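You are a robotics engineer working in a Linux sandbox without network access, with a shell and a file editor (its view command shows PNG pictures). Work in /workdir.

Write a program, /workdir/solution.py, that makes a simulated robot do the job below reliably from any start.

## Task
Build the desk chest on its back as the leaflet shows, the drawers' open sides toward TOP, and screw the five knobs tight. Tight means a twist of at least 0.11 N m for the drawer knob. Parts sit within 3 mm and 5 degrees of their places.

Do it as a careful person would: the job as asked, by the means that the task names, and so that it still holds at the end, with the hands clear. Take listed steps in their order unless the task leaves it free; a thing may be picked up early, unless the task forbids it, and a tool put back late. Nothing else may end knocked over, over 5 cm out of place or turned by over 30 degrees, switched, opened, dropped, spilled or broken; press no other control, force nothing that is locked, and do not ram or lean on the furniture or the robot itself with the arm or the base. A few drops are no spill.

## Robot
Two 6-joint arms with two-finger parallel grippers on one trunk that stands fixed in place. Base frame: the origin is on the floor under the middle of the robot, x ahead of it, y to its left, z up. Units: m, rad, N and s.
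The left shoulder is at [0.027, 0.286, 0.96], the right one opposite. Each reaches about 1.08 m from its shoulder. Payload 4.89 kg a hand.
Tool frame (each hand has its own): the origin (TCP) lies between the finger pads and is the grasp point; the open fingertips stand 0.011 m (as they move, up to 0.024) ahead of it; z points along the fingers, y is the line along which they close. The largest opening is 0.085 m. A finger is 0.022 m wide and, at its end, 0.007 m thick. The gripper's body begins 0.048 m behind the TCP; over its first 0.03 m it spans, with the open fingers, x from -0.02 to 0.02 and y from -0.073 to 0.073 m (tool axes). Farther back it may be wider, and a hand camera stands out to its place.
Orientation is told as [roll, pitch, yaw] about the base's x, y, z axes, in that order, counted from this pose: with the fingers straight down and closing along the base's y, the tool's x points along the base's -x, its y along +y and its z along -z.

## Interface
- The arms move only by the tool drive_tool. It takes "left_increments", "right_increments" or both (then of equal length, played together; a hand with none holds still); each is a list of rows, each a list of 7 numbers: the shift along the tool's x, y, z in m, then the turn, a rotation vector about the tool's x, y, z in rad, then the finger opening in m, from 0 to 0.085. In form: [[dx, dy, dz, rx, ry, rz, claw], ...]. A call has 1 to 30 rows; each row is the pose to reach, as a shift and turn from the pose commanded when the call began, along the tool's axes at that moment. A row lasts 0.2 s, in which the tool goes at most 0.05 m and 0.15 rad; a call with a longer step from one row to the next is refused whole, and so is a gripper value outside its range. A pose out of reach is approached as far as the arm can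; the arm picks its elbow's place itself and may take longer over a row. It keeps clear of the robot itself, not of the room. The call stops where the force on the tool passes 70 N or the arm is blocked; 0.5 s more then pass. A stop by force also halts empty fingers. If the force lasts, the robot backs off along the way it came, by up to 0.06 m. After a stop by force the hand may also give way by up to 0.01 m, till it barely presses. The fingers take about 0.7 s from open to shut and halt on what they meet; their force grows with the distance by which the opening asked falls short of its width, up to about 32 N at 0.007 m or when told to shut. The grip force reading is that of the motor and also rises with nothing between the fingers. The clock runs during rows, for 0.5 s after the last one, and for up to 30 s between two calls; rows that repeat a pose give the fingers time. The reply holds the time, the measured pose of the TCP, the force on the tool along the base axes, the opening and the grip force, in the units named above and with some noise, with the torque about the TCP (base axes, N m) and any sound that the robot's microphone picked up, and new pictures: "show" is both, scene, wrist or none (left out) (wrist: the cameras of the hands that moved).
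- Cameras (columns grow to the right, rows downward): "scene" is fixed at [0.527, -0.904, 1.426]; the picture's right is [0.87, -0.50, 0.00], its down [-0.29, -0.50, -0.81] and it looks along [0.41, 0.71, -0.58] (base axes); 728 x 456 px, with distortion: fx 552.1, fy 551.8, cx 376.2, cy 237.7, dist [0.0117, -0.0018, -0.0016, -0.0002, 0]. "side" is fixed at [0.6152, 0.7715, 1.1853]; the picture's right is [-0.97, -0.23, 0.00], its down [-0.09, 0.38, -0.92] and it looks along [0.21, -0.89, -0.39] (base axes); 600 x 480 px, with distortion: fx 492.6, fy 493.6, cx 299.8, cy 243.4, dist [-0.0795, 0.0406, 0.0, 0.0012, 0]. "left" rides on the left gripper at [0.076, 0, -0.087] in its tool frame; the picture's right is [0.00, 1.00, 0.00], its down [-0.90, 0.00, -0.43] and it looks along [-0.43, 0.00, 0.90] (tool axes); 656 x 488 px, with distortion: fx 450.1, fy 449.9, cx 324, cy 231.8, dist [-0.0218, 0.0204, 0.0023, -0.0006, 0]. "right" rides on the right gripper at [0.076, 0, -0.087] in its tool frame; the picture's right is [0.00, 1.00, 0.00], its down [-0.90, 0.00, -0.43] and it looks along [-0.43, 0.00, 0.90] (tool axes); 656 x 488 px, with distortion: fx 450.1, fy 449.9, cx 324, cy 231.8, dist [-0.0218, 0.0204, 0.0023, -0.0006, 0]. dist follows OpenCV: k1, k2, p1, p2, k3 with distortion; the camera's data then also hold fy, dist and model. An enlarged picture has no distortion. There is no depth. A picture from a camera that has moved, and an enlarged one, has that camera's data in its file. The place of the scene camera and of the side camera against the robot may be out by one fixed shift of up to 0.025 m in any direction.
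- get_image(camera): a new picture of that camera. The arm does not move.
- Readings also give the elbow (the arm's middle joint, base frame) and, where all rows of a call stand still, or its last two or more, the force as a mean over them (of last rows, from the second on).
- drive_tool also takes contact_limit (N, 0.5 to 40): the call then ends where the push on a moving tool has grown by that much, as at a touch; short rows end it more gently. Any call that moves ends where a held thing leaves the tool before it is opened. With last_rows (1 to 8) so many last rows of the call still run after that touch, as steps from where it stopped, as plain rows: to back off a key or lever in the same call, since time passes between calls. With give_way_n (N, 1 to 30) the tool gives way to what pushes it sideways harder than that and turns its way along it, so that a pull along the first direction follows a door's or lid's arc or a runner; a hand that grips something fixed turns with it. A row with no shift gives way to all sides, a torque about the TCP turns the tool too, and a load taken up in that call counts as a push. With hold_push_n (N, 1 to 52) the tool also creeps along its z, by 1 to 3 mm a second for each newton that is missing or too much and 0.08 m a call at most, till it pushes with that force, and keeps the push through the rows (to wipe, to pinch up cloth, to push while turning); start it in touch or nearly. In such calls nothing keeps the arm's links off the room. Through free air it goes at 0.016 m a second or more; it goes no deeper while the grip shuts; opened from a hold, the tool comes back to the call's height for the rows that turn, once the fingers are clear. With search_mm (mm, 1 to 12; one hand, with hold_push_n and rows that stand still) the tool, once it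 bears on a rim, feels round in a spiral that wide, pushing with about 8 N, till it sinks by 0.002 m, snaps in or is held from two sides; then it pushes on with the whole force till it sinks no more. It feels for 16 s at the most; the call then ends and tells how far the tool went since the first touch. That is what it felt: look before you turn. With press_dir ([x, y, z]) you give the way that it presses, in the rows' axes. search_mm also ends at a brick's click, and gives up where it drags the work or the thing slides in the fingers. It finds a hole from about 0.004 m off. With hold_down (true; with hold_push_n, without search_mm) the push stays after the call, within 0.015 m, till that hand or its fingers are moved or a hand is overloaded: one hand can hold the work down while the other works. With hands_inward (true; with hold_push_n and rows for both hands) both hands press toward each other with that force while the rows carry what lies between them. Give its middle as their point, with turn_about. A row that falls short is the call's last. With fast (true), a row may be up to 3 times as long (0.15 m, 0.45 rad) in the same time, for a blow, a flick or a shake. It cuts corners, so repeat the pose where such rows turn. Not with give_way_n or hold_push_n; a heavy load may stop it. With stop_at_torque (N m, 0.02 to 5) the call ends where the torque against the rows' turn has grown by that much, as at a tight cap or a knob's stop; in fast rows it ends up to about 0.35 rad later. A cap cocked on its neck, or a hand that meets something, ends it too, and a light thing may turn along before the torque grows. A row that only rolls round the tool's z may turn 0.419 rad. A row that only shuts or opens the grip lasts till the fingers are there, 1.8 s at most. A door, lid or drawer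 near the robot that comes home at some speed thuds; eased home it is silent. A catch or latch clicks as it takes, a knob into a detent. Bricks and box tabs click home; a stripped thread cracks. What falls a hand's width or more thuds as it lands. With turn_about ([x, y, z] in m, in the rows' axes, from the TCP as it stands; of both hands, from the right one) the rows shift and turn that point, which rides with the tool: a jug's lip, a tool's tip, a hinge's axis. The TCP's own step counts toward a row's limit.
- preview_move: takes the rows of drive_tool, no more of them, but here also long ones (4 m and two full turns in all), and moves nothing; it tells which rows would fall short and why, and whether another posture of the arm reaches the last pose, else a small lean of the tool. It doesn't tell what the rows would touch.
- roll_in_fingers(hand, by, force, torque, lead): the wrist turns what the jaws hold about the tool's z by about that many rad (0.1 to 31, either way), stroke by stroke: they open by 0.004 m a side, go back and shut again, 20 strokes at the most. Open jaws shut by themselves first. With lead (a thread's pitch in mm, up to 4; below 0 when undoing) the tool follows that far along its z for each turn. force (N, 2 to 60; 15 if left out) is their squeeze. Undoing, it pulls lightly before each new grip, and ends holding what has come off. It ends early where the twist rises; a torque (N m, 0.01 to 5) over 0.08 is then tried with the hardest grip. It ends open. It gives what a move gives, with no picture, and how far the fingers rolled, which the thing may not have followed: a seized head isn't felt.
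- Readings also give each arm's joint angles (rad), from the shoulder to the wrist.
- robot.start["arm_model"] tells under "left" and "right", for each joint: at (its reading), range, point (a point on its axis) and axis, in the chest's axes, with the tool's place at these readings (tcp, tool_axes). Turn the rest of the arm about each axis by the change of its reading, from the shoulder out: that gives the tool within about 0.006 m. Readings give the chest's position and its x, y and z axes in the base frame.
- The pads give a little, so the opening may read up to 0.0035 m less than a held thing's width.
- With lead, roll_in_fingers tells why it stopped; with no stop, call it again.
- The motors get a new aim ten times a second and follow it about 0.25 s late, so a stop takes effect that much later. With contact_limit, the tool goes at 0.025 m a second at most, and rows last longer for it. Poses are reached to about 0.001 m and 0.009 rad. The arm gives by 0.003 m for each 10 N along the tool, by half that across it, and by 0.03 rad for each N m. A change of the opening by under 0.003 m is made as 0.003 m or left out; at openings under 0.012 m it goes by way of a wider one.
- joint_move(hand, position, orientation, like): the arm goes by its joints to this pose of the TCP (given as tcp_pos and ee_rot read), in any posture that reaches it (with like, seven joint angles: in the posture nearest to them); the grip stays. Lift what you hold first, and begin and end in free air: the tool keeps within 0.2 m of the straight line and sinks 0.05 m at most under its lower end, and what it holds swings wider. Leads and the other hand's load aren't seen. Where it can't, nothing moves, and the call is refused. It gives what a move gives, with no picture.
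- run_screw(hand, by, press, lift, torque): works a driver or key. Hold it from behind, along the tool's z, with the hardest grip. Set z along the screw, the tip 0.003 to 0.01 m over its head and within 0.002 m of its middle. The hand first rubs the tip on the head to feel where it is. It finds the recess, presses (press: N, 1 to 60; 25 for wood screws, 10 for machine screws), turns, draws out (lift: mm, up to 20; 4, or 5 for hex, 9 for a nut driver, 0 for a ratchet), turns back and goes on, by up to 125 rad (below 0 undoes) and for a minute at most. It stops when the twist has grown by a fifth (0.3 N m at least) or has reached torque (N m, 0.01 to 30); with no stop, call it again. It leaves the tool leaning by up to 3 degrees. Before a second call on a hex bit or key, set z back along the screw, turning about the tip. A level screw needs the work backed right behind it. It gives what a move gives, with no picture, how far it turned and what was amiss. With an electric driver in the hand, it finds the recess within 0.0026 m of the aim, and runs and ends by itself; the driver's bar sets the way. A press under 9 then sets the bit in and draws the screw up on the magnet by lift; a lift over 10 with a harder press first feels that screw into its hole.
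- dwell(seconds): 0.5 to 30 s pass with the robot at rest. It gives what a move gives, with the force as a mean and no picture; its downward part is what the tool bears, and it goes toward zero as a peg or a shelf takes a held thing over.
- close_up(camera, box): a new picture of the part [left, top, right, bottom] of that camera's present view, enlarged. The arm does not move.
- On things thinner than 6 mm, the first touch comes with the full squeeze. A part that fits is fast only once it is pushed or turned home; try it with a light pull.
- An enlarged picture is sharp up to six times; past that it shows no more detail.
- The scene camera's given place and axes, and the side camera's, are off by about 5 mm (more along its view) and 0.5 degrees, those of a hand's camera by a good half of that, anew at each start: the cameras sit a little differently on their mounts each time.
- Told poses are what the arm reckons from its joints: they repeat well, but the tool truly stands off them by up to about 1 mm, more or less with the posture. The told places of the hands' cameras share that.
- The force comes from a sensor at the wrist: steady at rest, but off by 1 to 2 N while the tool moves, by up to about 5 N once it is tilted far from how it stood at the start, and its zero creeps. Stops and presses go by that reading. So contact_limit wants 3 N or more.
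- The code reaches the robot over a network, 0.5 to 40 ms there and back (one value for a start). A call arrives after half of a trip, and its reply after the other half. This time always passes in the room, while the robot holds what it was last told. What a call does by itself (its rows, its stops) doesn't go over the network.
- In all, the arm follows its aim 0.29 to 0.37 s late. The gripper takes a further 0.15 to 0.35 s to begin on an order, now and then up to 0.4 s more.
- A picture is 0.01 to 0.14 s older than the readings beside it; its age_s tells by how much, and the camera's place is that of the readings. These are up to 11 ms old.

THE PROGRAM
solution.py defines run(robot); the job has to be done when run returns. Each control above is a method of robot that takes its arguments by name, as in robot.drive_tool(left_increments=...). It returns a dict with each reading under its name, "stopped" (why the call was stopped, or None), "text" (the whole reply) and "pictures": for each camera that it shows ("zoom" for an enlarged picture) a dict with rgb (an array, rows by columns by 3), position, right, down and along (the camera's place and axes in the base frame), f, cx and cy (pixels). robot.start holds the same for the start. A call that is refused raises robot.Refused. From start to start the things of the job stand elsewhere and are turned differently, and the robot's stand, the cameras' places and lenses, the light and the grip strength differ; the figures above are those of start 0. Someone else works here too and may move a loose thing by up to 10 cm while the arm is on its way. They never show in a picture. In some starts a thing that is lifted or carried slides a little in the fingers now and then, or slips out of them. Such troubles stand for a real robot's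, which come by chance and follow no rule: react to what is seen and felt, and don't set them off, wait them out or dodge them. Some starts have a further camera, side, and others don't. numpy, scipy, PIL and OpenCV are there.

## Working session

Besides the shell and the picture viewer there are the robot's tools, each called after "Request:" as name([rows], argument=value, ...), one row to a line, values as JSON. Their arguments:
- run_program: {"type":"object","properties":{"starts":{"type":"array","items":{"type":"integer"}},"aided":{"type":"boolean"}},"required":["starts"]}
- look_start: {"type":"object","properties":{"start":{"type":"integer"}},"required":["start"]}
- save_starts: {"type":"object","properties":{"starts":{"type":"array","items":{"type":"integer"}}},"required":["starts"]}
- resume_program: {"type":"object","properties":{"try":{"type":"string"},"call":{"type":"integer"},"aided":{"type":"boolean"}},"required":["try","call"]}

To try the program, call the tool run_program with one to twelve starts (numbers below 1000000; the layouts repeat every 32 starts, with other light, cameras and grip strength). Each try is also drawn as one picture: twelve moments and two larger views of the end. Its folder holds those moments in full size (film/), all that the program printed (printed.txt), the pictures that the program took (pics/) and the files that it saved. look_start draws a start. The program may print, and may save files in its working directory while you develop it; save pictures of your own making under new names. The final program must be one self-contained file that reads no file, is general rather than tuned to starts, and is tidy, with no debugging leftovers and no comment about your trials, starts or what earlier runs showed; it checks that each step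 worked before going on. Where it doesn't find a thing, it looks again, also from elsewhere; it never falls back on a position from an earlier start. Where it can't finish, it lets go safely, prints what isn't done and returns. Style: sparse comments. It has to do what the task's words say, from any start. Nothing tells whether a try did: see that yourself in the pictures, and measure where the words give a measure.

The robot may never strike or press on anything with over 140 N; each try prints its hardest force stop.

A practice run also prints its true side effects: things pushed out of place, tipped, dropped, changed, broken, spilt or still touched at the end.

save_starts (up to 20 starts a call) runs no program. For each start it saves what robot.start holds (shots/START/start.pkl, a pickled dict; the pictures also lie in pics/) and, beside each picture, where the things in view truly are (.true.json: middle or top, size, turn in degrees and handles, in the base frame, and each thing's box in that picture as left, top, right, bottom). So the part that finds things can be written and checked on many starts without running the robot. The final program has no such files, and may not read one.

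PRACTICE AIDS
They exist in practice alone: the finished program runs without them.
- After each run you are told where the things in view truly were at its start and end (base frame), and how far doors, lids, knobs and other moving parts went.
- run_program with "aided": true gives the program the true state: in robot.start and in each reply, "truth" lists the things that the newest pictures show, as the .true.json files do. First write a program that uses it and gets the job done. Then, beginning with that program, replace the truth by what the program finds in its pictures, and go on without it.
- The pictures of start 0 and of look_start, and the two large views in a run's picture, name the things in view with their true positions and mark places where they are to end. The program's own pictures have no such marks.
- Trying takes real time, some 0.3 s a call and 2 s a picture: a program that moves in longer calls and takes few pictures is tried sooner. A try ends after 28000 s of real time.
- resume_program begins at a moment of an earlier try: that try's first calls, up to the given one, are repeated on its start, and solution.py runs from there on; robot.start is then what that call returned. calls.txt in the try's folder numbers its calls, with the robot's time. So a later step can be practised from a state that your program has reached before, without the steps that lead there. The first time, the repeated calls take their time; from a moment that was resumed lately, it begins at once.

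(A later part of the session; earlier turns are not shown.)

```bash
cd /workdir; cat v1/src/a_base.py
```

```text
"""Builds the desk chest on its back: carcass, drawers, knobs.

All work is planned in the frame of the station: origin on the bench under the middle of the back
panel's grooves, x from TOP toward the feet, z up. Each arm measures that frame for itself.
"""
import itertools
import math
from collections import namedtuple

import cv2
import numpy as np
from scipy.ndimage import gaussian_filter1d
from scipy.optimize import least_squares
from scipy.spatial.transform import Rotation

PI = math.pi
DOWN = np.diag([-1.0, 1.0, -1.0])
OPEN = 0.085
CRUISE = 0.2  # height of the tool at which it and its load clear all that is on the bench
LEAFLET = 0.1  # the tool crosses the bench no farther back than this
inv = np.linalg.inv
norm = np.linalg.norm


class Trouble(Exception):
    """A step did not work."""


class Dropped(Trouble):
    """The load has left the fingers."""


# ---------------------------------------------------------------- geometry

def frame(position=(0, 0, 0), turn=(0, 0, 0)):
    T = np.eye(4)
    T[:3, :3] = Rotation.from_rotvec(turn).as_matrix()
    T[:3, 3] = position
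    return T


def upright(position, yaw=0.0):
    return frame(position, (0, 0, yaw))


def tool(position, yaw=0.0, pitch=0.0, roll=0.0):
    """A pose of the tool. Pitch tilts it about the closing line; below 0 the camera goes down."""
    T = frame(position)
    T[:3, :3] = Rotation.from_euler("xyz", [roll, pitch, yaw]).as_matrix() @ DOWN
    return T


def tool_angles(T):
    return Rotation.from_matrix(T[:3, :3] @ DOWN).as_euler("xyz")[::-1]


def turn_of(T):
    return Rotation.from_matrix(T[:3, :3]).as_rotvec()


def shifted(T, x=0.0, y=0.0, z=0.0):
    return frame((x, y, z)) @ T


def turned(T, turn, about):
    return frame(about, turn) @ frame(-np.asarray(about)) @ T


def carry(T, points):
    return np.asarray(points, float) @ T[:3, :3].T + T[:3, 3]


def wrap(angle):
    return (angle + PI) % (2 * PI) - PI


def fingertip(gap):
    """How far the fingertips stand ahead of the TCP."""
    return 0.024 - 0.013 * (gap / OPEN) ** 2


def hand_spheres(gap):
    """Rows of x, y, z, radius in the tool frame."""
    tip, half = fingertip(gap), gap / 2
    finger = [(x, half + 0.004, tip - back, 0.0045) for x in (-0.007, 0.007) for back in (0.004, 0.013, 0.022)]
    finger += [(0, half + 0.010, tip - 0.040, 0.014), (0, half + 0.016, tip - 0.060, 0.017), (0, 0.05, -0.075, 0.023)]
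    body = [(0, 0, -0.075, 0.03), (0, 0, -0.115, 0.044), (0, 0, -0.175, 0.048), (-0.042, 0, -0.12, 0.025),
            (0.082, 0, -0.098, 0.026)]
    return np.array(finger + [(x, -y, z, r) for x, y, z, r in finger] + body)


Box = namedtuple("Box", "pose half")
BENCH_TOP = Box(frame((0, 0, -1)), np.ones(3))


def blocks(boxes, eye, points):
    """Whether any of the boxes stands between the eye and one of the points."""
    path = np.reshape(points, (-1, 1, 3)) + np.linspace(0.03, 0.7, 40)[:, None] * (eye - np.reshape(points, (-1, 1, 3)))
    return any(np.all(abs(carry(inv(box.pose), path)) < box.half, -1).any() for box in boxes)


def clearance(spheres, boxes):
    poses, halves = (np.array(field) for field in zip(*boxes))
    beyond = abs((spheres[:, :3] - poses[:, None, :3, 3]) @ poses[:, :3, :3]) - halves[:, None]
    return np.min(norm(np.maximum(beyond, 0), axis=-1) - spheres[:, 3])


# ---------------------------------------------------------------- pictures

class View:
    """A picture with its camera's pose in the station frame."""

    def __init__(self, picture, arm):
        self.rgb = picture["rgb"].astype(np.float32)
        self.focal = np.array([picture["f"], picture.get("fy", picture["f"])])
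        self.middle = np.array([picture["cx"], picture["cy"]])
        self.lens = picture.get("dist")
        self.told = frame(picture["position"])
        axes = np.stack([picture["right"], picture["down"], picture["along"]], 1)
        self.told[:3, :3] = Rotation.from_matrix(axes).as_matrix()
        self.pose = inv(arm.station) @ self.told @ arm.mount
        self.fingers = hand_spheres(arm.gap)[:18]
        self.fingers[:, :3] = carry(arm.pose, self.fingers[:, :3])

    def project(self, points, pose=None):
        pose = self.pose if pose is None else pose
        local = (np.asarray(points, float) - pose[:3, 3]) @ pose[:3, :3]
        depth = np.maximum(local[..., 2], 1e-3)
        x, y = np.clip(local[..., 0] / depth, -2, 2), np.clip(local[..., 1] / depth, -2, 2)
        if self.lens is not None:
            k1, k2, p1, p2, k3 = self.lens
            r = np.minimum(x * x + y * y, 1.2)
            scale = 1 + r * (k1 + r * (k2 + r * k3))
            x, y = (x * scale + 2 * p1 * x * y + p2 * (r + 2 * x * x),
                    y * scale + 2 * p2 * x * y + p1 * (r + 2 * y * y))
        return np.stack([x, y], -1) * self.focal + self.middle

    def shows(self, points, border=2):
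        pixels = self.project(points)
        return np.all((pixels >= border) & (pixels < np.array(self.rgb.shape[1::-1]) - border), -1)

    def sees(self, points, margin=0.004):
        """Which points are in the picture and not behind the hand's own fingers."""
        rays = points - self.pose[:3, 3]
        lengths = norm(rays, axis=-1)
        seen = self.shows(points)
        for *centre, radius in self.fingers:
            centre = centre - self.pose[:3, 3]
            along = rays @ centre / lengths
            seen &= (centre @ centre - along ** 2 > (radius + margin) ** 2) | (along > lengths + radius)
        return seen

    def colours(self, points):
        """Colours at a grid of points."""
        pixels = self.project(points).astype(np.float32)
        return cv2.remap(self.rgb, pixels[..., 0], pixels[..., 1], cv2.INTER_LINEAR, borderMode=cv2.BORDER_REPLICATE)


def level_grid(centre, reach, step):
    """Points on a level plane; the rows go along x, the columns along y."""
    x, y = (np.arange(-round(r / step), round(r / step) + 1) * step for r in np.broadcast_to(reach, 2))
    return np.stack(np.meshgrid(x, y, [0.0], indexing="ij"), -1)[:, :, 0] + centre


def redness(rgb):
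    return (rgb[..., 0] - rgb[..., 1]) / (rgb[..., 0] + rgb[..., 1] + 10)


def yellowness(rgb):
    return (rgb[..., 1] - rgb[..., 2]) / (rgb[..., 1] + rgb[..., 2] + 10)


def brownness(rgb):
    return redness(rgb) - 0.6 * yellowness(rgb)


def camera_pose(target, distance, heading, dip):
    """The pose of the tool from which its camera looks at the target."""
    along = np.array([math.cos(heading) * math.cos(dip), math.sin(heading) * math.cos(dip), -math.sin(dip)])
    return tool(target - along * distance, heading, dip + 0.444 - PI / 2) @ frame((-0.076, 0, 0.087))


def polygon_edges(corners, z, lid=1, piece=0.008):
    """Pieces of a level, anticlockwise outline: start, end and the normals of the two faces that meet there."""
    edges = []
    corners = np.c_[corners, [z] * len(corners)]
    for a, b in zip(corners, np.roll(corners, -1, 0)):
        out = np.cross(b - a, (0, 0, 1)) / norm(b - a)
        points = np.linspace(a, b, max(1, round(norm(b - a) / piece)) + 1)
        edges += [(p, q, out, (0, 0, lid)) for p, q in zip(points, points[1:])]
    return np.array(edges)


def rectangle(length, width):
    return np.array([(-1, -1), (1, -1), (1, 1), (-1, 1)]) * (length / 2, width / 2)


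def circle(radius):
    angles = np.arange(20) * PI / 10
    return np.c_[np.cos(angles), np.sin(angles)] * radius * 1.008


def edge_profiles(view, edges, T, moves, reach, blur):
    """For each visible piece: the edge strength across it, and its shift in pixels for each unit of the moves."""
    ends, faces = carry(T, edges[:, :2]), edges[:, 2:] @ T[:3, :3].T
    middles = ends.mean(1)
    sight = view.pose[:3, 3] - middles
    facing = np.einsum("nkj,nj->nk", faces, sight).max(1) > 0.05 * norm(sight, axis=1)
    pixels = view.project(ends)
    along = pixels[:, 1] - pixels[:, 0]
    keep = facing & view.sees(ends).all(1) & (norm(along, axis=1) > 1.5)
    if not keep.any():
        return np.zeros((0, 4 * reach + 1)), np.zeros((0, len(moves)))
    pixels, along, middles = pixels[keep], along[keep], edges[keep, :2].mean(1)
    across = along[:, ::-1] * (1, -1) / norm(along, axis=1)[:, None]
    offsets = np.arange(-2 * reach, 2 * reach + 1) / 2
    samples = (pixels[:, None, None, 0] + np.linspace(0.1, 0.9, 7)[:, None] * along[:, None, None]
               + offsets[:, None, None] * across[:, None, None]).reshape(len(pixels), -1, 2).astype(np.float32)
    rgb = cv2.remap(view.rgb, samples[..., 0], samples[..., 1], cv2.INTER_LINEAR, borderMode=cv2.BORDER_REPLICATE)
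    slope = gaussian_filter1d(np.log(rgb.reshape(len(pixels), -1, 7, 3).mean(2) + 25), 2 * blur, axis=1, order=1)
    grey = slope.mean(-1, keepdims=True)
    strength = np.hypot(grey[..., 0], 1.5 * norm(slope - grey, axis=-1)) * 5 * math.hypot(blur, 1)
    shifts = [np.sum((view.project(carry(T @ frame(m[:3] * 0.01, m[3:] * 0.01), middles))
                      - view.project(carry(T, middles))) * across, 1) * 100 for m in moves]
    return strength / (strength + 0.3), np.stack(shifts, 1)


def fit_outline(views, edges, T, spans):
    """Moves the pose T, within the spans (x, y, z and the turns, in its own axes), onto the edges in the pictures.

    Gives the pose and the share of the visible pieces that lie on a clear edge.
    """
    moves = np.diag(spans)[np.nonzero(spans)]
    steps = np.array(list(itertools.product(np.linspace(-1, 1, 17 if len(moves) < 4 else 11), repeat=len(moves))))
    for scale in (1, 0.3, 0.1, 0.05):
        reach = 3 + int(max(norm(view.project(carry(T @ frame(*(sign * scale * moves.sum(0)).reshape(2, 3)), edges[:, 0]))
                                 - view.project(carry(T, edges[:, 0])), axis=1).max() for view in views for sign in (-1, 1)))
        reach = min(reach, 60)
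        found = [edge_profiles(view, edges, T, moves * scale, reach + 4, max(0.7, reach / 14)) for view in views]
        strength, shifts = (np.concatenate(part) for part in zip(*found))
        if len(strength) < 6:
            return T, 0.0
        places = np.arange(strength.shape[1]) / 2 - reach - 4
        scores = sum(np.interp(steps @ shift, places, profile) for profile, shift in zip(strength, shifts))
        T = T @ frame(*(steps[scores.argmax()] @ moves * scale).reshape(2, 3))
    near, peak = strength[:, abs(places) <= 1].max(1), strength[:, abs(places) <= 3].max(1)
    return T, np.mean((near > 0.22) & (near > 0.95 * peak))


# ---------------------------------------------------------------- arms

class Arm:
    def __init__(self, robot, name):
        self.robot, self.name = robot, name
        self.side = 1 if name == "left" else -1
        self.shoulder = np.array([0.06, 0.42 * self.side, 0.96])
        self.station = frame((0.85, 0, 0.74))
        self.mount = np.eye(4)
        self.claw = OPEN
        self.read(robot.start)
        self.aim = self.told

    def read(self, reply):
        self.reply = reply
        self.told = tool(reply[self.name + "_tcp_pos"], *reply[self.name + "_ee_rot"][::-1])
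        self.force = self.station[:3, :3].T @ reply[self.name + "_force"]
        self.moment = self.station[:3, :3].T @ reply[self.name + "_moment"]
        self.gap = reply[self.name + "_opening"]

    @property
    def pose(self):
        return inv(self.station) @ self.told

    @property
    def goal(self):
        return inv(self.station) @ self.aim

    @property
    def base(self):
        return carry(inv(self.station), self.shoulder)

    def heading(self, point):
        return math.atan2(point[1] - self.base[1], point[0] - self.base[0])

    def posture(self, T):
        """The reach to spare, the last joint's angle and the places of the wrist's three joints."""
        T = self.station @ T
        z = T[:3, 2]
        wrist = T[:3, 3] - 0.242 * z - self.shoulder
        azimuth = math.atan2(wrist[1], wrist[0]) + self.side * math.asin(0.134 / max(math.hypot(*wrist[:2]), 0.2))
        across = np.array([-math.sin(azimuth), math.cos(azimuth), 0])
        link = np.array([-z[2] * across[1], z[2] * across[0], z[0] * across[1] - z[1] * across[0]])
        link /= norm(link)
        joints = np.array([wrist, wrist - 0.1 * link, wrist - 0.1 * link + self.side * 0.134 * across])
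        spin = math.atan2(-T[:3, 1] @ link, -T[:3, 0] @ link)
        return 0.817 - norm(joints[2]), spin, joints + self.shoulder

    def reaches(self, *poses, spare=0.006):
        return all(spare <= left < 0.55 and abs(spin) < 2.9 for left, spin, _ in map(self.posture, poses))

    def room(self, T, gap, boxes):
        """The least distance of hand and wrist from the bench and the boxes."""
        spheres = hand_spheres(gap)
        spheres[:, :3] = carry(T, spheres[:, :3])
        wrist = np.c_[carry(inv(self.station), self.posture(T)[2]), [0.062] * 3]
        return clearance(np.r_[spheres, wrist], [BENCH_TOP, *boxes])

    def line(self, start, end, step=0.04, swing=0.13):
        """Poses along a straight line; the yaw goes the way that the wrist can."""
        ends = []
        for T in (start, end):
            yaw, pitch, roll = tool_angles(T)
            middle = self.heading(T[:3, 3]) + self.posture(T)[1]
            ends.append(np.r_[T[:3, 3], middle + wrap(yaw - middle), pitch, roll])
        change = ends[1] - ends[0]
        count = max(1, math.ceil(max(norm(change[:3]) / step, (norm(change[3:5]) + abs(change[5])) / swing)))
        return [tool(p[:3], *p[3:]) for p in np.linspace(*ends, count + 1)[1:]]

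    def drive(self, poses, claw=None, **options):
        """Runs through the poses. Tells whether a touch ended the move."""
        claws = np.broadcast_to(self.claw if claw is None else claw, len(poses))
        self.claw = claws[-1]
        for first in range(0, len(poses), 30):
            steps = [inv(self.goal) @ T for T in poses[first:first + 30]]
            rows = np.round([[*T[:3, 3], *turn_of(T), claw] for T, claw in zip(steps, claws[first:])], 4)
            self.read(self.robot.drive_tool(**{self.name + "_increments": rows.tolist()}, **options))
            self.aim = self.aim @ frame(rows[-1, :3], rows[-1, 3:6])
            if self.reply["stopped"]:
                self.aim = self.told
                if "contact_limit" in options or "stop_at_torque" in options:
                    return True
                raise Trouble(f"the {self.name} arm stopped: {self.reply['stopped']}")
        return False

    def move(self, *poses, step=0.04, swing=0.13, hold=0, **options):
        path = [self.goal]
        for T in poses:
            path += self.line(path[-1], T, step, swing)
        return self.drive(path[1:] + path[-1:] * hold, **options)

    def grip(self, claw):
        self.drive([self.goal], claw=claw)

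    def rest(self, rows=4):
        """Stands still, for steady readings."""
        self.drive([self.goal] * rows)

    def settle(self, T, lever=0.05):
        """Moves to T and takes out what the joints fall short of it."""
        self.move(T)
        for attempt in range(5):
            miss = inv(T) @ self.pose
            if math.hypot(norm(miss[:3, 3]), lever * norm(turn_of(miss))) < 0.0008 + 0.0001 * attempt:
                break
            self.aim = self.told
            self.move(T)

    def route(self, start, end, height):
        """Waypoints that go up to the height, across and down, nearer the base where the reach needs it."""
        def overhead(T, pull):
            heading = self.heading(T[:3, 3])
            return shifted(T, -pull * math.cos(heading), -pull * math.sin(heading), max(0, height - T[2, 3]))

        up, down = (next((overhead(T, pull) for pull in (0, 0.01, 0.02, 0.04) if self.reaches(overhead(T, pull), spare=0.004)),
                         overhead(T, 0.06)) for T in (start, end))
        for pull in (0, 0.1, 0.2, 0.3):
            points = [up] + [overhead(T, max(pull, T[0, 3] - LEAFLET)) for T in (up, down)] + [down, end]
            path = [T for a, b in zip([start] + points, points) for T in self.line(a, b)]
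            if self.reaches(*path, spare=min(0.003, self.posture(start)[0] - 0.001)):
                return [b for a, b in zip([start] + points, points) if not np.allclose(a, b)] or [end]
        return None

    def travel(self, end, height=CRUISE, **options):
        points = self.route(self.goal, end, height)
        if points is None:
            raise Trouble(f"the {self.name} arm has no way to {np.round(end[:3, 3], 3)}")
        self.move(*points, **options)
        self.aim = self.aim @ frame(*(0.3 * v for v in self.lag()))

    def lag(self):
        T = inv(self.aim) @ self.told
        return T[:3, 3], turn_of(T)

    def park(self):
        spot = carry(inv(self.station), self.shoulder + (0.45, 0.05 * self.side, 0.08))
        self.travel(tool(spot, self.heading(spot)))

    def look(self):
        return View(self.robot.get_image(camera=self.name)["pictures"][self.name], self)

    def look_at(self, target, distance, heading=None, dip=1.2):
        """Takes a picture from about the wanted direction, or from the nearest one in reach."""
        target = np.asarray(target, float)
        heading = self.heading(target) if heading is None else heading
        tries = itertools.product((0, 0.3, -0.3, 0.6, -0.6, 1, -1), (0, -0.15, -0.3, -0.45), (0, 0.05, 0.1, 0.2))
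        for swing, drop, extra in sorted(tries, key=lambda t: abs(t[0]) - 2 * t[1] + 4 * t[2]):
            T = camera_pose(target, distance + extra, heading + swing, dip + drop)
            if T[2, 3] > 0.15 and self.reaches(T, spare=0.015) and self.room(T, self.claw, []) > 0.13:
                if self.route(self.goal, T, 0.17):
                    self.travel(T, 0.17, hold=2)
                    return self.look()
        raise Trouble(f"the {self.name} camera cannot see {np.round(target, 3)}")
```

```bash
cd /workdir; cat v1/src/b_station.py v1/src/d_carcass.py v1/src/g_job.py
```

```text
# ---------------------------------------------------------------- the station

PANEL_TOP = 0.010
SCREWS = np.array([(-0.0048 + a * 0.028, b * 0.1506, 0.0096) for a in (-1, 1) for b in (-1, 1)]
                  + [(0.0028 + a * 0.1041, b * 0.038, 0.0096) for a in (-1, 1) for b in (-1, 1)]
                  + [(-0.0148, 0.197, 0.0185), (-0.0148, 0.443, 0.0185), (-0.1928, 0.197, 0.0185)])


def spot_station(view):
    """Where the back panel lies between its red stops, with the rack to its left; a pose and a score."""
    step = 0.003
    grid = level_grid((0, 0, PANEL_TOP), (0.45, 0.6), step)
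    seen = view.shows(grid)
    rgb = view.colours(grid)
    picture = np.dstack([np.clip(redness(rgb), -0.1, 0.3) * 3, np.log(rgb[..., 0] + 20) * 0.5]).astype(np.float32)
    picture[~seen] = np.median(picture[seen], 0)
    best = (0, None)
    for yaw in np.arange(-0.4, 0.41, 0.025):
        x, y, _ = np.moveaxis(carry(upright((0, 0, 0), -yaw), level_grid((0, 0, 0), (0.14, 0.21), step)), -1, 0)
        model = np.zeros(x.shape + (2,), np.float32)
        model[(abs(x - 0.0028) < 0.114) & (abs(y) < 0.048)] = (1, 0.15)
        model[(abs(x + 0.0048) < 0.038) & (abs(y) < 0.16)] = (1, 0.15)
        model[(abs(x - 0.0028) < 0.0935) & (abs(y) < 0.14)] = (0.35, 0.45)
        model[(x < 0.145) & (y > 0.185)] = (1, 0)
        scores = cv2.matchTemplate(picture, model, cv2.TM_CCOEFF_NORMED)
        i, j = np.unravel_index(scores.argmax(), scores.shape)
        if scores[i, j] > best[0]:
            best = scores[i, j], upright((*grid[i + x.shape[0] // 2, j + x.shape[1] // 2, :2], 0), yaw)
    return best


def find_screw(view, place, within):
    """The pixel of a grey screw head on red near the place, if one shows."""
    if not view.shows(place, 12):
        return None
    step = 0.00025
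    grid = level_grid(place, within + 0.006, step)
    red = redness(view.colours(grid))
    radius = norm(level_grid((0, 0, 0), 0.006, step), axis=-1)
    ring, head = (radius > 0.004) & (radius < 0.0058), radius < 0.0032
    scores = cv2.filter2D(red, -1, (ring / ring.sum() - head / head.sum()).astype(np.float32))
    scores[norm(grid - place, axis=-1) > within] = 0
    if scores.max() < 0.1:
        return None
    centre = grid[np.unravel_index(scores.argmax(), scores.shape)]
    for _ in range(4):
        radius = norm(grid - centre, axis=-1)
        around = red[(radius > 0.0045) & (radius < 0.006)]
        contrast = np.median(around) - np.median(red[radius < 0.0025])
        if around.std() >= 0.25 * contrast:
            return None
        weights = np.clip(((np.median(around) - red) / contrast - 0.25) * 2, 0, 1) * (radius < 0.005)
        centre = np.tensordot(weights, grid, 2) / weights.sum()
    return view.project(centre)


def fit_frames(arm, views, within):
    """Fits the station's pose and the camera's seat on the hand to the screws. Gives the count of good ones."""
    sightings = []
    for view in views:
        view.pose = inv(arm.station) @ view.told @ arm.mount
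        found = [(screw, find_screw(view, screw, within)) for screw in SCREWS]
        found = [pair for pair in found if pair[1] is not None]
        if found:
            sightings.append((view, *map(np.array, zip(*found))))
    if not sightings:
        return 0
    start = np.r_[arm.mount[:3, 3], turn_of(arm.mount), arm.station[:3, 3], turn_of(arm.station)]
    usual = np.r_[np.zeros(6), start[6:9], 0, 0, start[11]]
    spread = np.array([0.004] * 3 + [0.006] * 3 + [0.03, 0.03, 0.01, 0.002, 0.002, 0.05])

    def misses(p):
        mount, back = frame(p[:3], p[3:6]), inv(frame(p[6:9], p[9:]))
        errors = [view.project(screws, back @ view.told @ mount) - pixels for view, screws, pixels in sightings]
        return np.r_[np.concatenate(errors).ravel(), 0.5 * (p - usual) / spread]

    fit = least_squares(misses, start, x_scale=0.001, loss="soft_l1", f_scale=0.5)
    arm.mount, arm.station = frame(fit.x[:3], fit.x[3:6]), frame(fit.x[6:9], fit.x[9:])
    return int(np.sum(norm(fit.fun[:-12].reshape(-1, 2), axis=1) < 1))


def locate_station(arm):
    """Finds the station, then measures it and the hand's camera from many sides."""
    for y in (0, 0.15, -0.15, 0.3, -0.3):
        spot = carry(inv(arm.station), (0.85, y, 0.74))
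        view = arm.look_at(spot, 0.6, 0, 1.15)
        score, found = spot_station(view)
        if score > 0.5:
            arm.station = arm.station @ found
            break
    else:
        raise Trouble("the back panel is not to be seen")
    views, good = [], 0
    middle = np.array([-0.02, 0.04 + 0.06 * arm.side, PANEL_TOP])
    sides = [(0, 1.1, 0.36), (0.6, 0.85, 0.42), (1.2, 1.25, 0.3), (0.5, 1.5, 0.28), (-0.1, 0.8, 0.36),
             (-0.5, 1.45, 0.4), (-1.2, 1.2, 0.3), (-0.7, 0.9, 0.34)]
    for rounds in range(2):
        for swing, dip, distance in sides:
            views.append(arm.look_at(middle, distance + 0.04 * rounds, arm.heading(middle) + swing, dip))
            good = fit_frames(arm, views, 0.015 if good < 10 else 0.008)
        if fit_frames(arm, views, 0.004) >= 28:
            return
    raise Trouble("the screws of the jig are not to be seen")


# ---------------------------------------------------------------- the carcass

RIM = 0.095  # top of the finished carcass
Kind = namedtuple("Kind", "length width height yaw rack_top guide grip offsets")
Part = namedtuple("Part", "name kind rack place")
SIDE = Kind(0.165, 0.014, 0.090, 0, 0.094, 0.005, -0.005, (0, -0.02, -0.04))
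BOARD = Kind(0.245, 0.012, 0.085, PI / 2, 0.089, 0.085, -0.022, (0, 0.025, -0.025, 0.05, -0.05, 0.07, -0.07, 0.09, -0.09))
DIVIDER = Kind(0.056, 0.010, 0.085, 0, 0.089, 0.085, -0.008, (0,))
FOOT = Kind(0.020, 0.028, 0.085, 0, 0.089, 0.085, -0.001, (0,))
PARTS = [
    Part("right side", SIDE, (-0.1095, 0.365), (0, -0.1235)),
    Part("left side", SIDE, (-0.1095, 0.420), (0, 0.1235)),
    Part("floor", BOARD, (0.011, 0.320), (0.0575, 0)),
    Part("top", BOARD, (0.061, 0.320), (-0.0685, 0)),
    Part("shelf", BOARD, (0.111, 0.320), (-0.0055, 0)),
    Part("right divider", DIVIDER, (-0.064, 0.206), (-0.037, -0.0405)),
    Part("left divider", DIVIDER, (-0.064, 0.258), (-0.037, 0.0405)),
    Part("lower divider", DIVIDER, (-0.064, 0.310), (0.026, 0)),
    Part("right foot", FOOT, (-0.159, 0.225), (0.0865, -0.1235)),
    Part("left foot", FOOT, (-0.159, 0.295), (0.0865, 0.1235)),
]
NUDGES = np.array([(0, 0), (1.5, 0), (-1.5, 0), (0, 1.5), (0, -1.5), (1.5, 1.5), (-1.5, -1.5), (1.5, -1.5), (-1.5, 1.5),
                   (3, 0), (-3, 0), (0, 3), (0, -3)]) / 1000
Grip = namedtuple("Grip", "cost arm hold lean")  # hold: the tool's pose in the frame of the thing


def racked(part):
    return upright((*part.rack, part.kind.rack_top), part.kind.yaw)


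def seated(part):
    return upright((*part.place, RIM), part.kind.yaw)


def part_box(part, T):
    kind = part.kind
    return Box(shifted(T, z=-kind.height / 2), np.array([kind.length, kind.width, kind.height]) / 2)


def leaning(T, lean):
    """The tool's pose on a part in the rack that is tipped toward the robot, to be within reach."""
    return shifted(turned(T, (0, -lean, 0), T[:3, 3]), x=-0.04 * lean)


def way_out(part, T, lean):
    """Out of the slot and up; a board first comes nearer, where the rack is empty by then."""
    pull = min(0.06, part.rack[0] + 0.015) if part.kind is BOARD else 0
    return [shifted(T, -0.005 * lean, 0, 0.018), shifted(T, -pull, 0, 0.025), shifted(T, -pull, 0, CRUISE - T[2, 3])]


def aligned(hold, planned):
    """The hold once the pads have centred and squared what is between them."""
    square = upright((0, 0, 0), tool_angles(planned)[0])
    hold = inv(square) @ hold
    return square @ tool((hold[0, 3], 0, hold[2, 3]), 0, tool_angles(hold)[1])


def close_on(arm, T, opening, width, above=0.035):
    """Comes down onto a thing with open fingers and grips it."""
    if norm(arm.pose[:2, 3] - T[:2, 3]) > 0.02 or arm.claw != opening:
        arm.travel(shifted(T, z=above), claw=opening)
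    else:
        arm.move(shifted(T, z=min(above, arm.goal[2, 3] - T[2, 3])))
    if arm.move(T, step=0.005, contact_limit=10):
        arm.move(shifted(T, z=above))
        raise Trouble("the fingers met something on their way down")
    taken = arm.pose
    arm.grip(0)
    if not -0.004 < arm.gap - width < 0.003:
        arm.grip(opening)
        arm.move(shifted(T, z=above))
        raise Trouble("the fingers did not close on the thing")
    return taken


def enter(arm, seat, guide, lever):
    """Brings the load into the mouth of its guides; tells whether it went in."""
    arm.settle(shifted(seat, z=guide + 0.004), lever)
    arm.rest()
    force, moment = arm.force, arm.moment
    for depth in (0.002, 0.004, 0.007):
        target = shifted(seat, z=max(guide - depth, -0.001))
        arm.move(target, step=0.002, hold=3)
        twist = abs((arm.moment - moment) @ seat[:3, 1])
        if twist > 0.25 or arm.force[2] - force[2] > 12:
            break
        if arm.pose[2, 3] - seat[2, 3] < guide - 0.003 and twist < 0.2:
            return True
    arm.move(shifted(seat, z=guide + 0.005), step=0.004)
    return False


def slide(arm, seat, press):
    """Pushes the load down its guides, yielding to them sideways. Gives the height left."""
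    for limit in (10, 14, 18):
        drift = arm.pose[:3, 3] - arm.goal[:3, 3]
        seat = shifted(seat, *drift[:2] * (abs(drift[:2]) > 0.0007))
        arm.move(shifted(seat, z=-press), step=0.005, contact_limit=limit)
        left = arm.pose[2, 3] - seat[2, 3]
        if left < 0.0015:
            break
        arm.move(shifted(seat, z=left + 0.001))
    return left


class Carcass:
    def __init__(self, bench):
        self.bench = bench

    def grips(self, part):
        """The ways to take the part from the rack and the ways to put it in, best first."""
        kind, takes, puts = part.kind, [], []
        boxes = self.bench.boxes(part)
        for arm, flip, pitch, offset in itertools.product(self.bench.arms, (0, PI), np.arange(-8, 11) / 10, kind.offsets):
            hold = tool((offset, 0, kind.grip + max(0, abs(pitch) - 0.6) * 0.018), flip, pitch)
            cost = pitch ** 2 + 2 * max(0, -pitch - 0.6, pitch - 0.8) + 150 * offset ** 2

            def spare(*poses):
                if arm.reaches(*poses) and arm.room(poses[0], kind.width + 0.02, boxes) > 0.001:
                    return min(arm.posture(T)[0] for T in poses)

            put, take = seated(part) @ hold, racked(part) @ hold
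            reach = spare(put, shifted(put, z=CRUISE - put[2, 3]))
            if reach:
                puts.append(Grip(cost + 0.004 / reach, arm, hold, 0))
            for lean in (0, 0.05, 0.1, 0.13, 0.16, 0.19, 0.22) if kind is BOARD else (0,):
                reach = spare(leaning(take, lean), *way_out(part, leaning(take, lean), lean))
                if reach:
                    takes.append(Grip(cost + 0.004 / reach + 20 * lean, arm, hold, lean))
                    break
        return takes, puts

    def plan(self, part):
        """One grip to take and one to put; if they differ, the part changes hands on its way."""
        takes, puts = self.grips(part)
        middle = self.meeting(part)
        pairs = sorted(itertools.product(takes, puts), key=lambda pair: pair[0].cost + pair[1].cost
                       + 2 * (pair[0].arm is not pair[1].arm))
        for take, put in pairs:
            if take.arm is put.arm:
                if take.hold is put.hold:
                    return take, put
            elif part.kind is BOARD and abs(take.hold[0, 3] - put.hold[0, 3]) > 0.07:
                hands = [hand_spheres(0.035) for _ in range(2)]
                for hand, grip in zip(hands, (take, put)):
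                    hand[:, :3] = carry(grip.hold, hand[:, :3])
                gaps = norm(hands[0][:, None, :3] - hands[1][:, :3], axis=-1) - hands[0][:, None, 3] - hands[1][:, 3]
                if gaps.min() > 0.04 and all(grip.arm.reaches(middle @ grip.hold) and grip.hold[0, 2] * grip.arm.side < -0.3
                                             for grip in (take, put)):
                    return take, put
        raise Trouble(f"the {part.name} is out of reach")

    def meeting(self, part):
        between = np.mean([arm.base for arm in self.bench.arms], 0)
        return upright((between[0] + 0.68, between[1], CRUISE + 0.01), part.kind.yaw)

    def fit(self, part):
        take, put = self.plan(part)
        kind, arm = part.kind, take.arm
        opening = kind.width + 0.02
        self.bench.clear_for(arm)
        start = leaning(racked(part) @ take.hold, take.lean)
        hold = aligned(take.hold @ inv(start) @ close_on(arm, start, opening, kind.width), take.hold)
        first, *rest = way_out(part, start, take.lean)
        if arm.move(first, step=0.005, contact_limit=35):
            raise Trouble(f"the {part.name} sticks in the rack")
        arm.move(*rest)
        if put.arm is not arm:
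            arm.travel(self.meeting(part) @ hold)
            arm.settle(arm.goal, 0.12)
            held = arm.pose @ inv(hold)
            hold = aligned(inv(held) @ close_on(put.arm, held @ put.hold, opening, kind.width), put.hold)
            arm.grip(opening)
            arm.move(shifted(arm.goal, z=0.04))
            arm = put.arm
            self.bench.clear_for(arm)
        seat = seated(part) @ hold
        arm.travel(shifted(seat, z=kind.guide + 0.015))
        self.bench.over(part, arm, hold)
        for x, y in NUDGES:
            if enter(arm, shifted(seat, x, y), kind.guide, kind.length / 2):
                break
        else:
            raise Trouble(f"the {part.name} does not go in")
        left = slide(arm, shifted(seat, x, y), 0.004)
        arm.move(shifted(arm.goal, z=0.002))
        arm.grip(opening)
        arm.move(shifted(arm.goal, z=0.04))
        self.bench.parts[part] = seated(part)
        self.bench.done(part, arm, (x, y), left)


# ---------------------------------------------------------------- the job

class Bench:
    """The two arms, and what is known to stand on the bench."""

    def __init__(self, robot):
        self.arms = self.left, self.right = Arm(robot, "left"), Arm(robot, "right")
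        self.parts = {part: racked(part) for part in PARTS}
        self.drawers, self.knobs, self.views = [], [], []
        self.filled, self.screwed = [], []
        self.parked = None

    def clear_for(self, arm):
        other = self.left if arm is self.right else self.right
        if other is not self.parked:
            other.park()
        self.parked = other

    def nearer(self, point):
        arm = min(self.arms, key=lambda arm: norm(point - arm.base) + 0.1 * (arm is self.parked))
        self.clear_for(arm)
        return arm

    def is_filled(self, cell):
        return any(cell is other for other in self.filled)

    def boxes(self, but=None):
        return ([part_box(part, T) for part, T in self.parts.items() if part is not but]
                + [box for drawer in self.drawers + self.filled if drawer is not but for box in drawer.boxes]
                + [knob_box(knob) for knob in self.knobs + self.screwed if knob is not but])

    def views_of(self, drawer):
        return [view for view in self.views if stud_shows([view], drawer.pose) > 0.04]

    def survey(self):
        self.clear_for(self.right)
        self.right.claw = OPEN
        spots = ((-0.08, -0.05, 0.3, 1.3), (0.08, -0.15, 0.5, 1.25), (-0.02, -0.42, 0, 1.3), (0.12, -0.42, -0.3, 1.1),
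                 (0.0, -0.25, -0.7, 1.15))
        self.views = [self.right.look_at((x, y, 0), 0.5, heading, dip) for x, y, heading, dip in spots]
        area = (0.03, -0.22), (0.3, 0.42)
        self.drawers = [drawer for drawer in find_drawers(self.views, *area) if not on_station(drawer.pose)]
        self.knobs = [knob for knob in find_knobs(self.views, *area) if not on_station(knob)]

    def seated_drawer(self, arm, cell):
        middle = cell.pose[:3, 3]
        views = [arm.look_at(middle, 0.24, arm.heading(middle) + swing, 1.0) for swing in (-0.6, 0.6)]
        edges = polygon_edges(rectangle(cell.length + 0.0005, DRAWER_DEPTH + 0.0005), 0)
        front, share = fit_outline(views, edges, cell.pose, (0.002, 0.002, 0.004, 0, 0, 0))
        self.note('front', share, (front[:3, 3] - middle) * 1000)
        return front, share


def on_station(T):
    x, y = T[:2, 3]
    return -0.09 < x < 0.1 and abs(y) < 0.14 or y > 0.185
```

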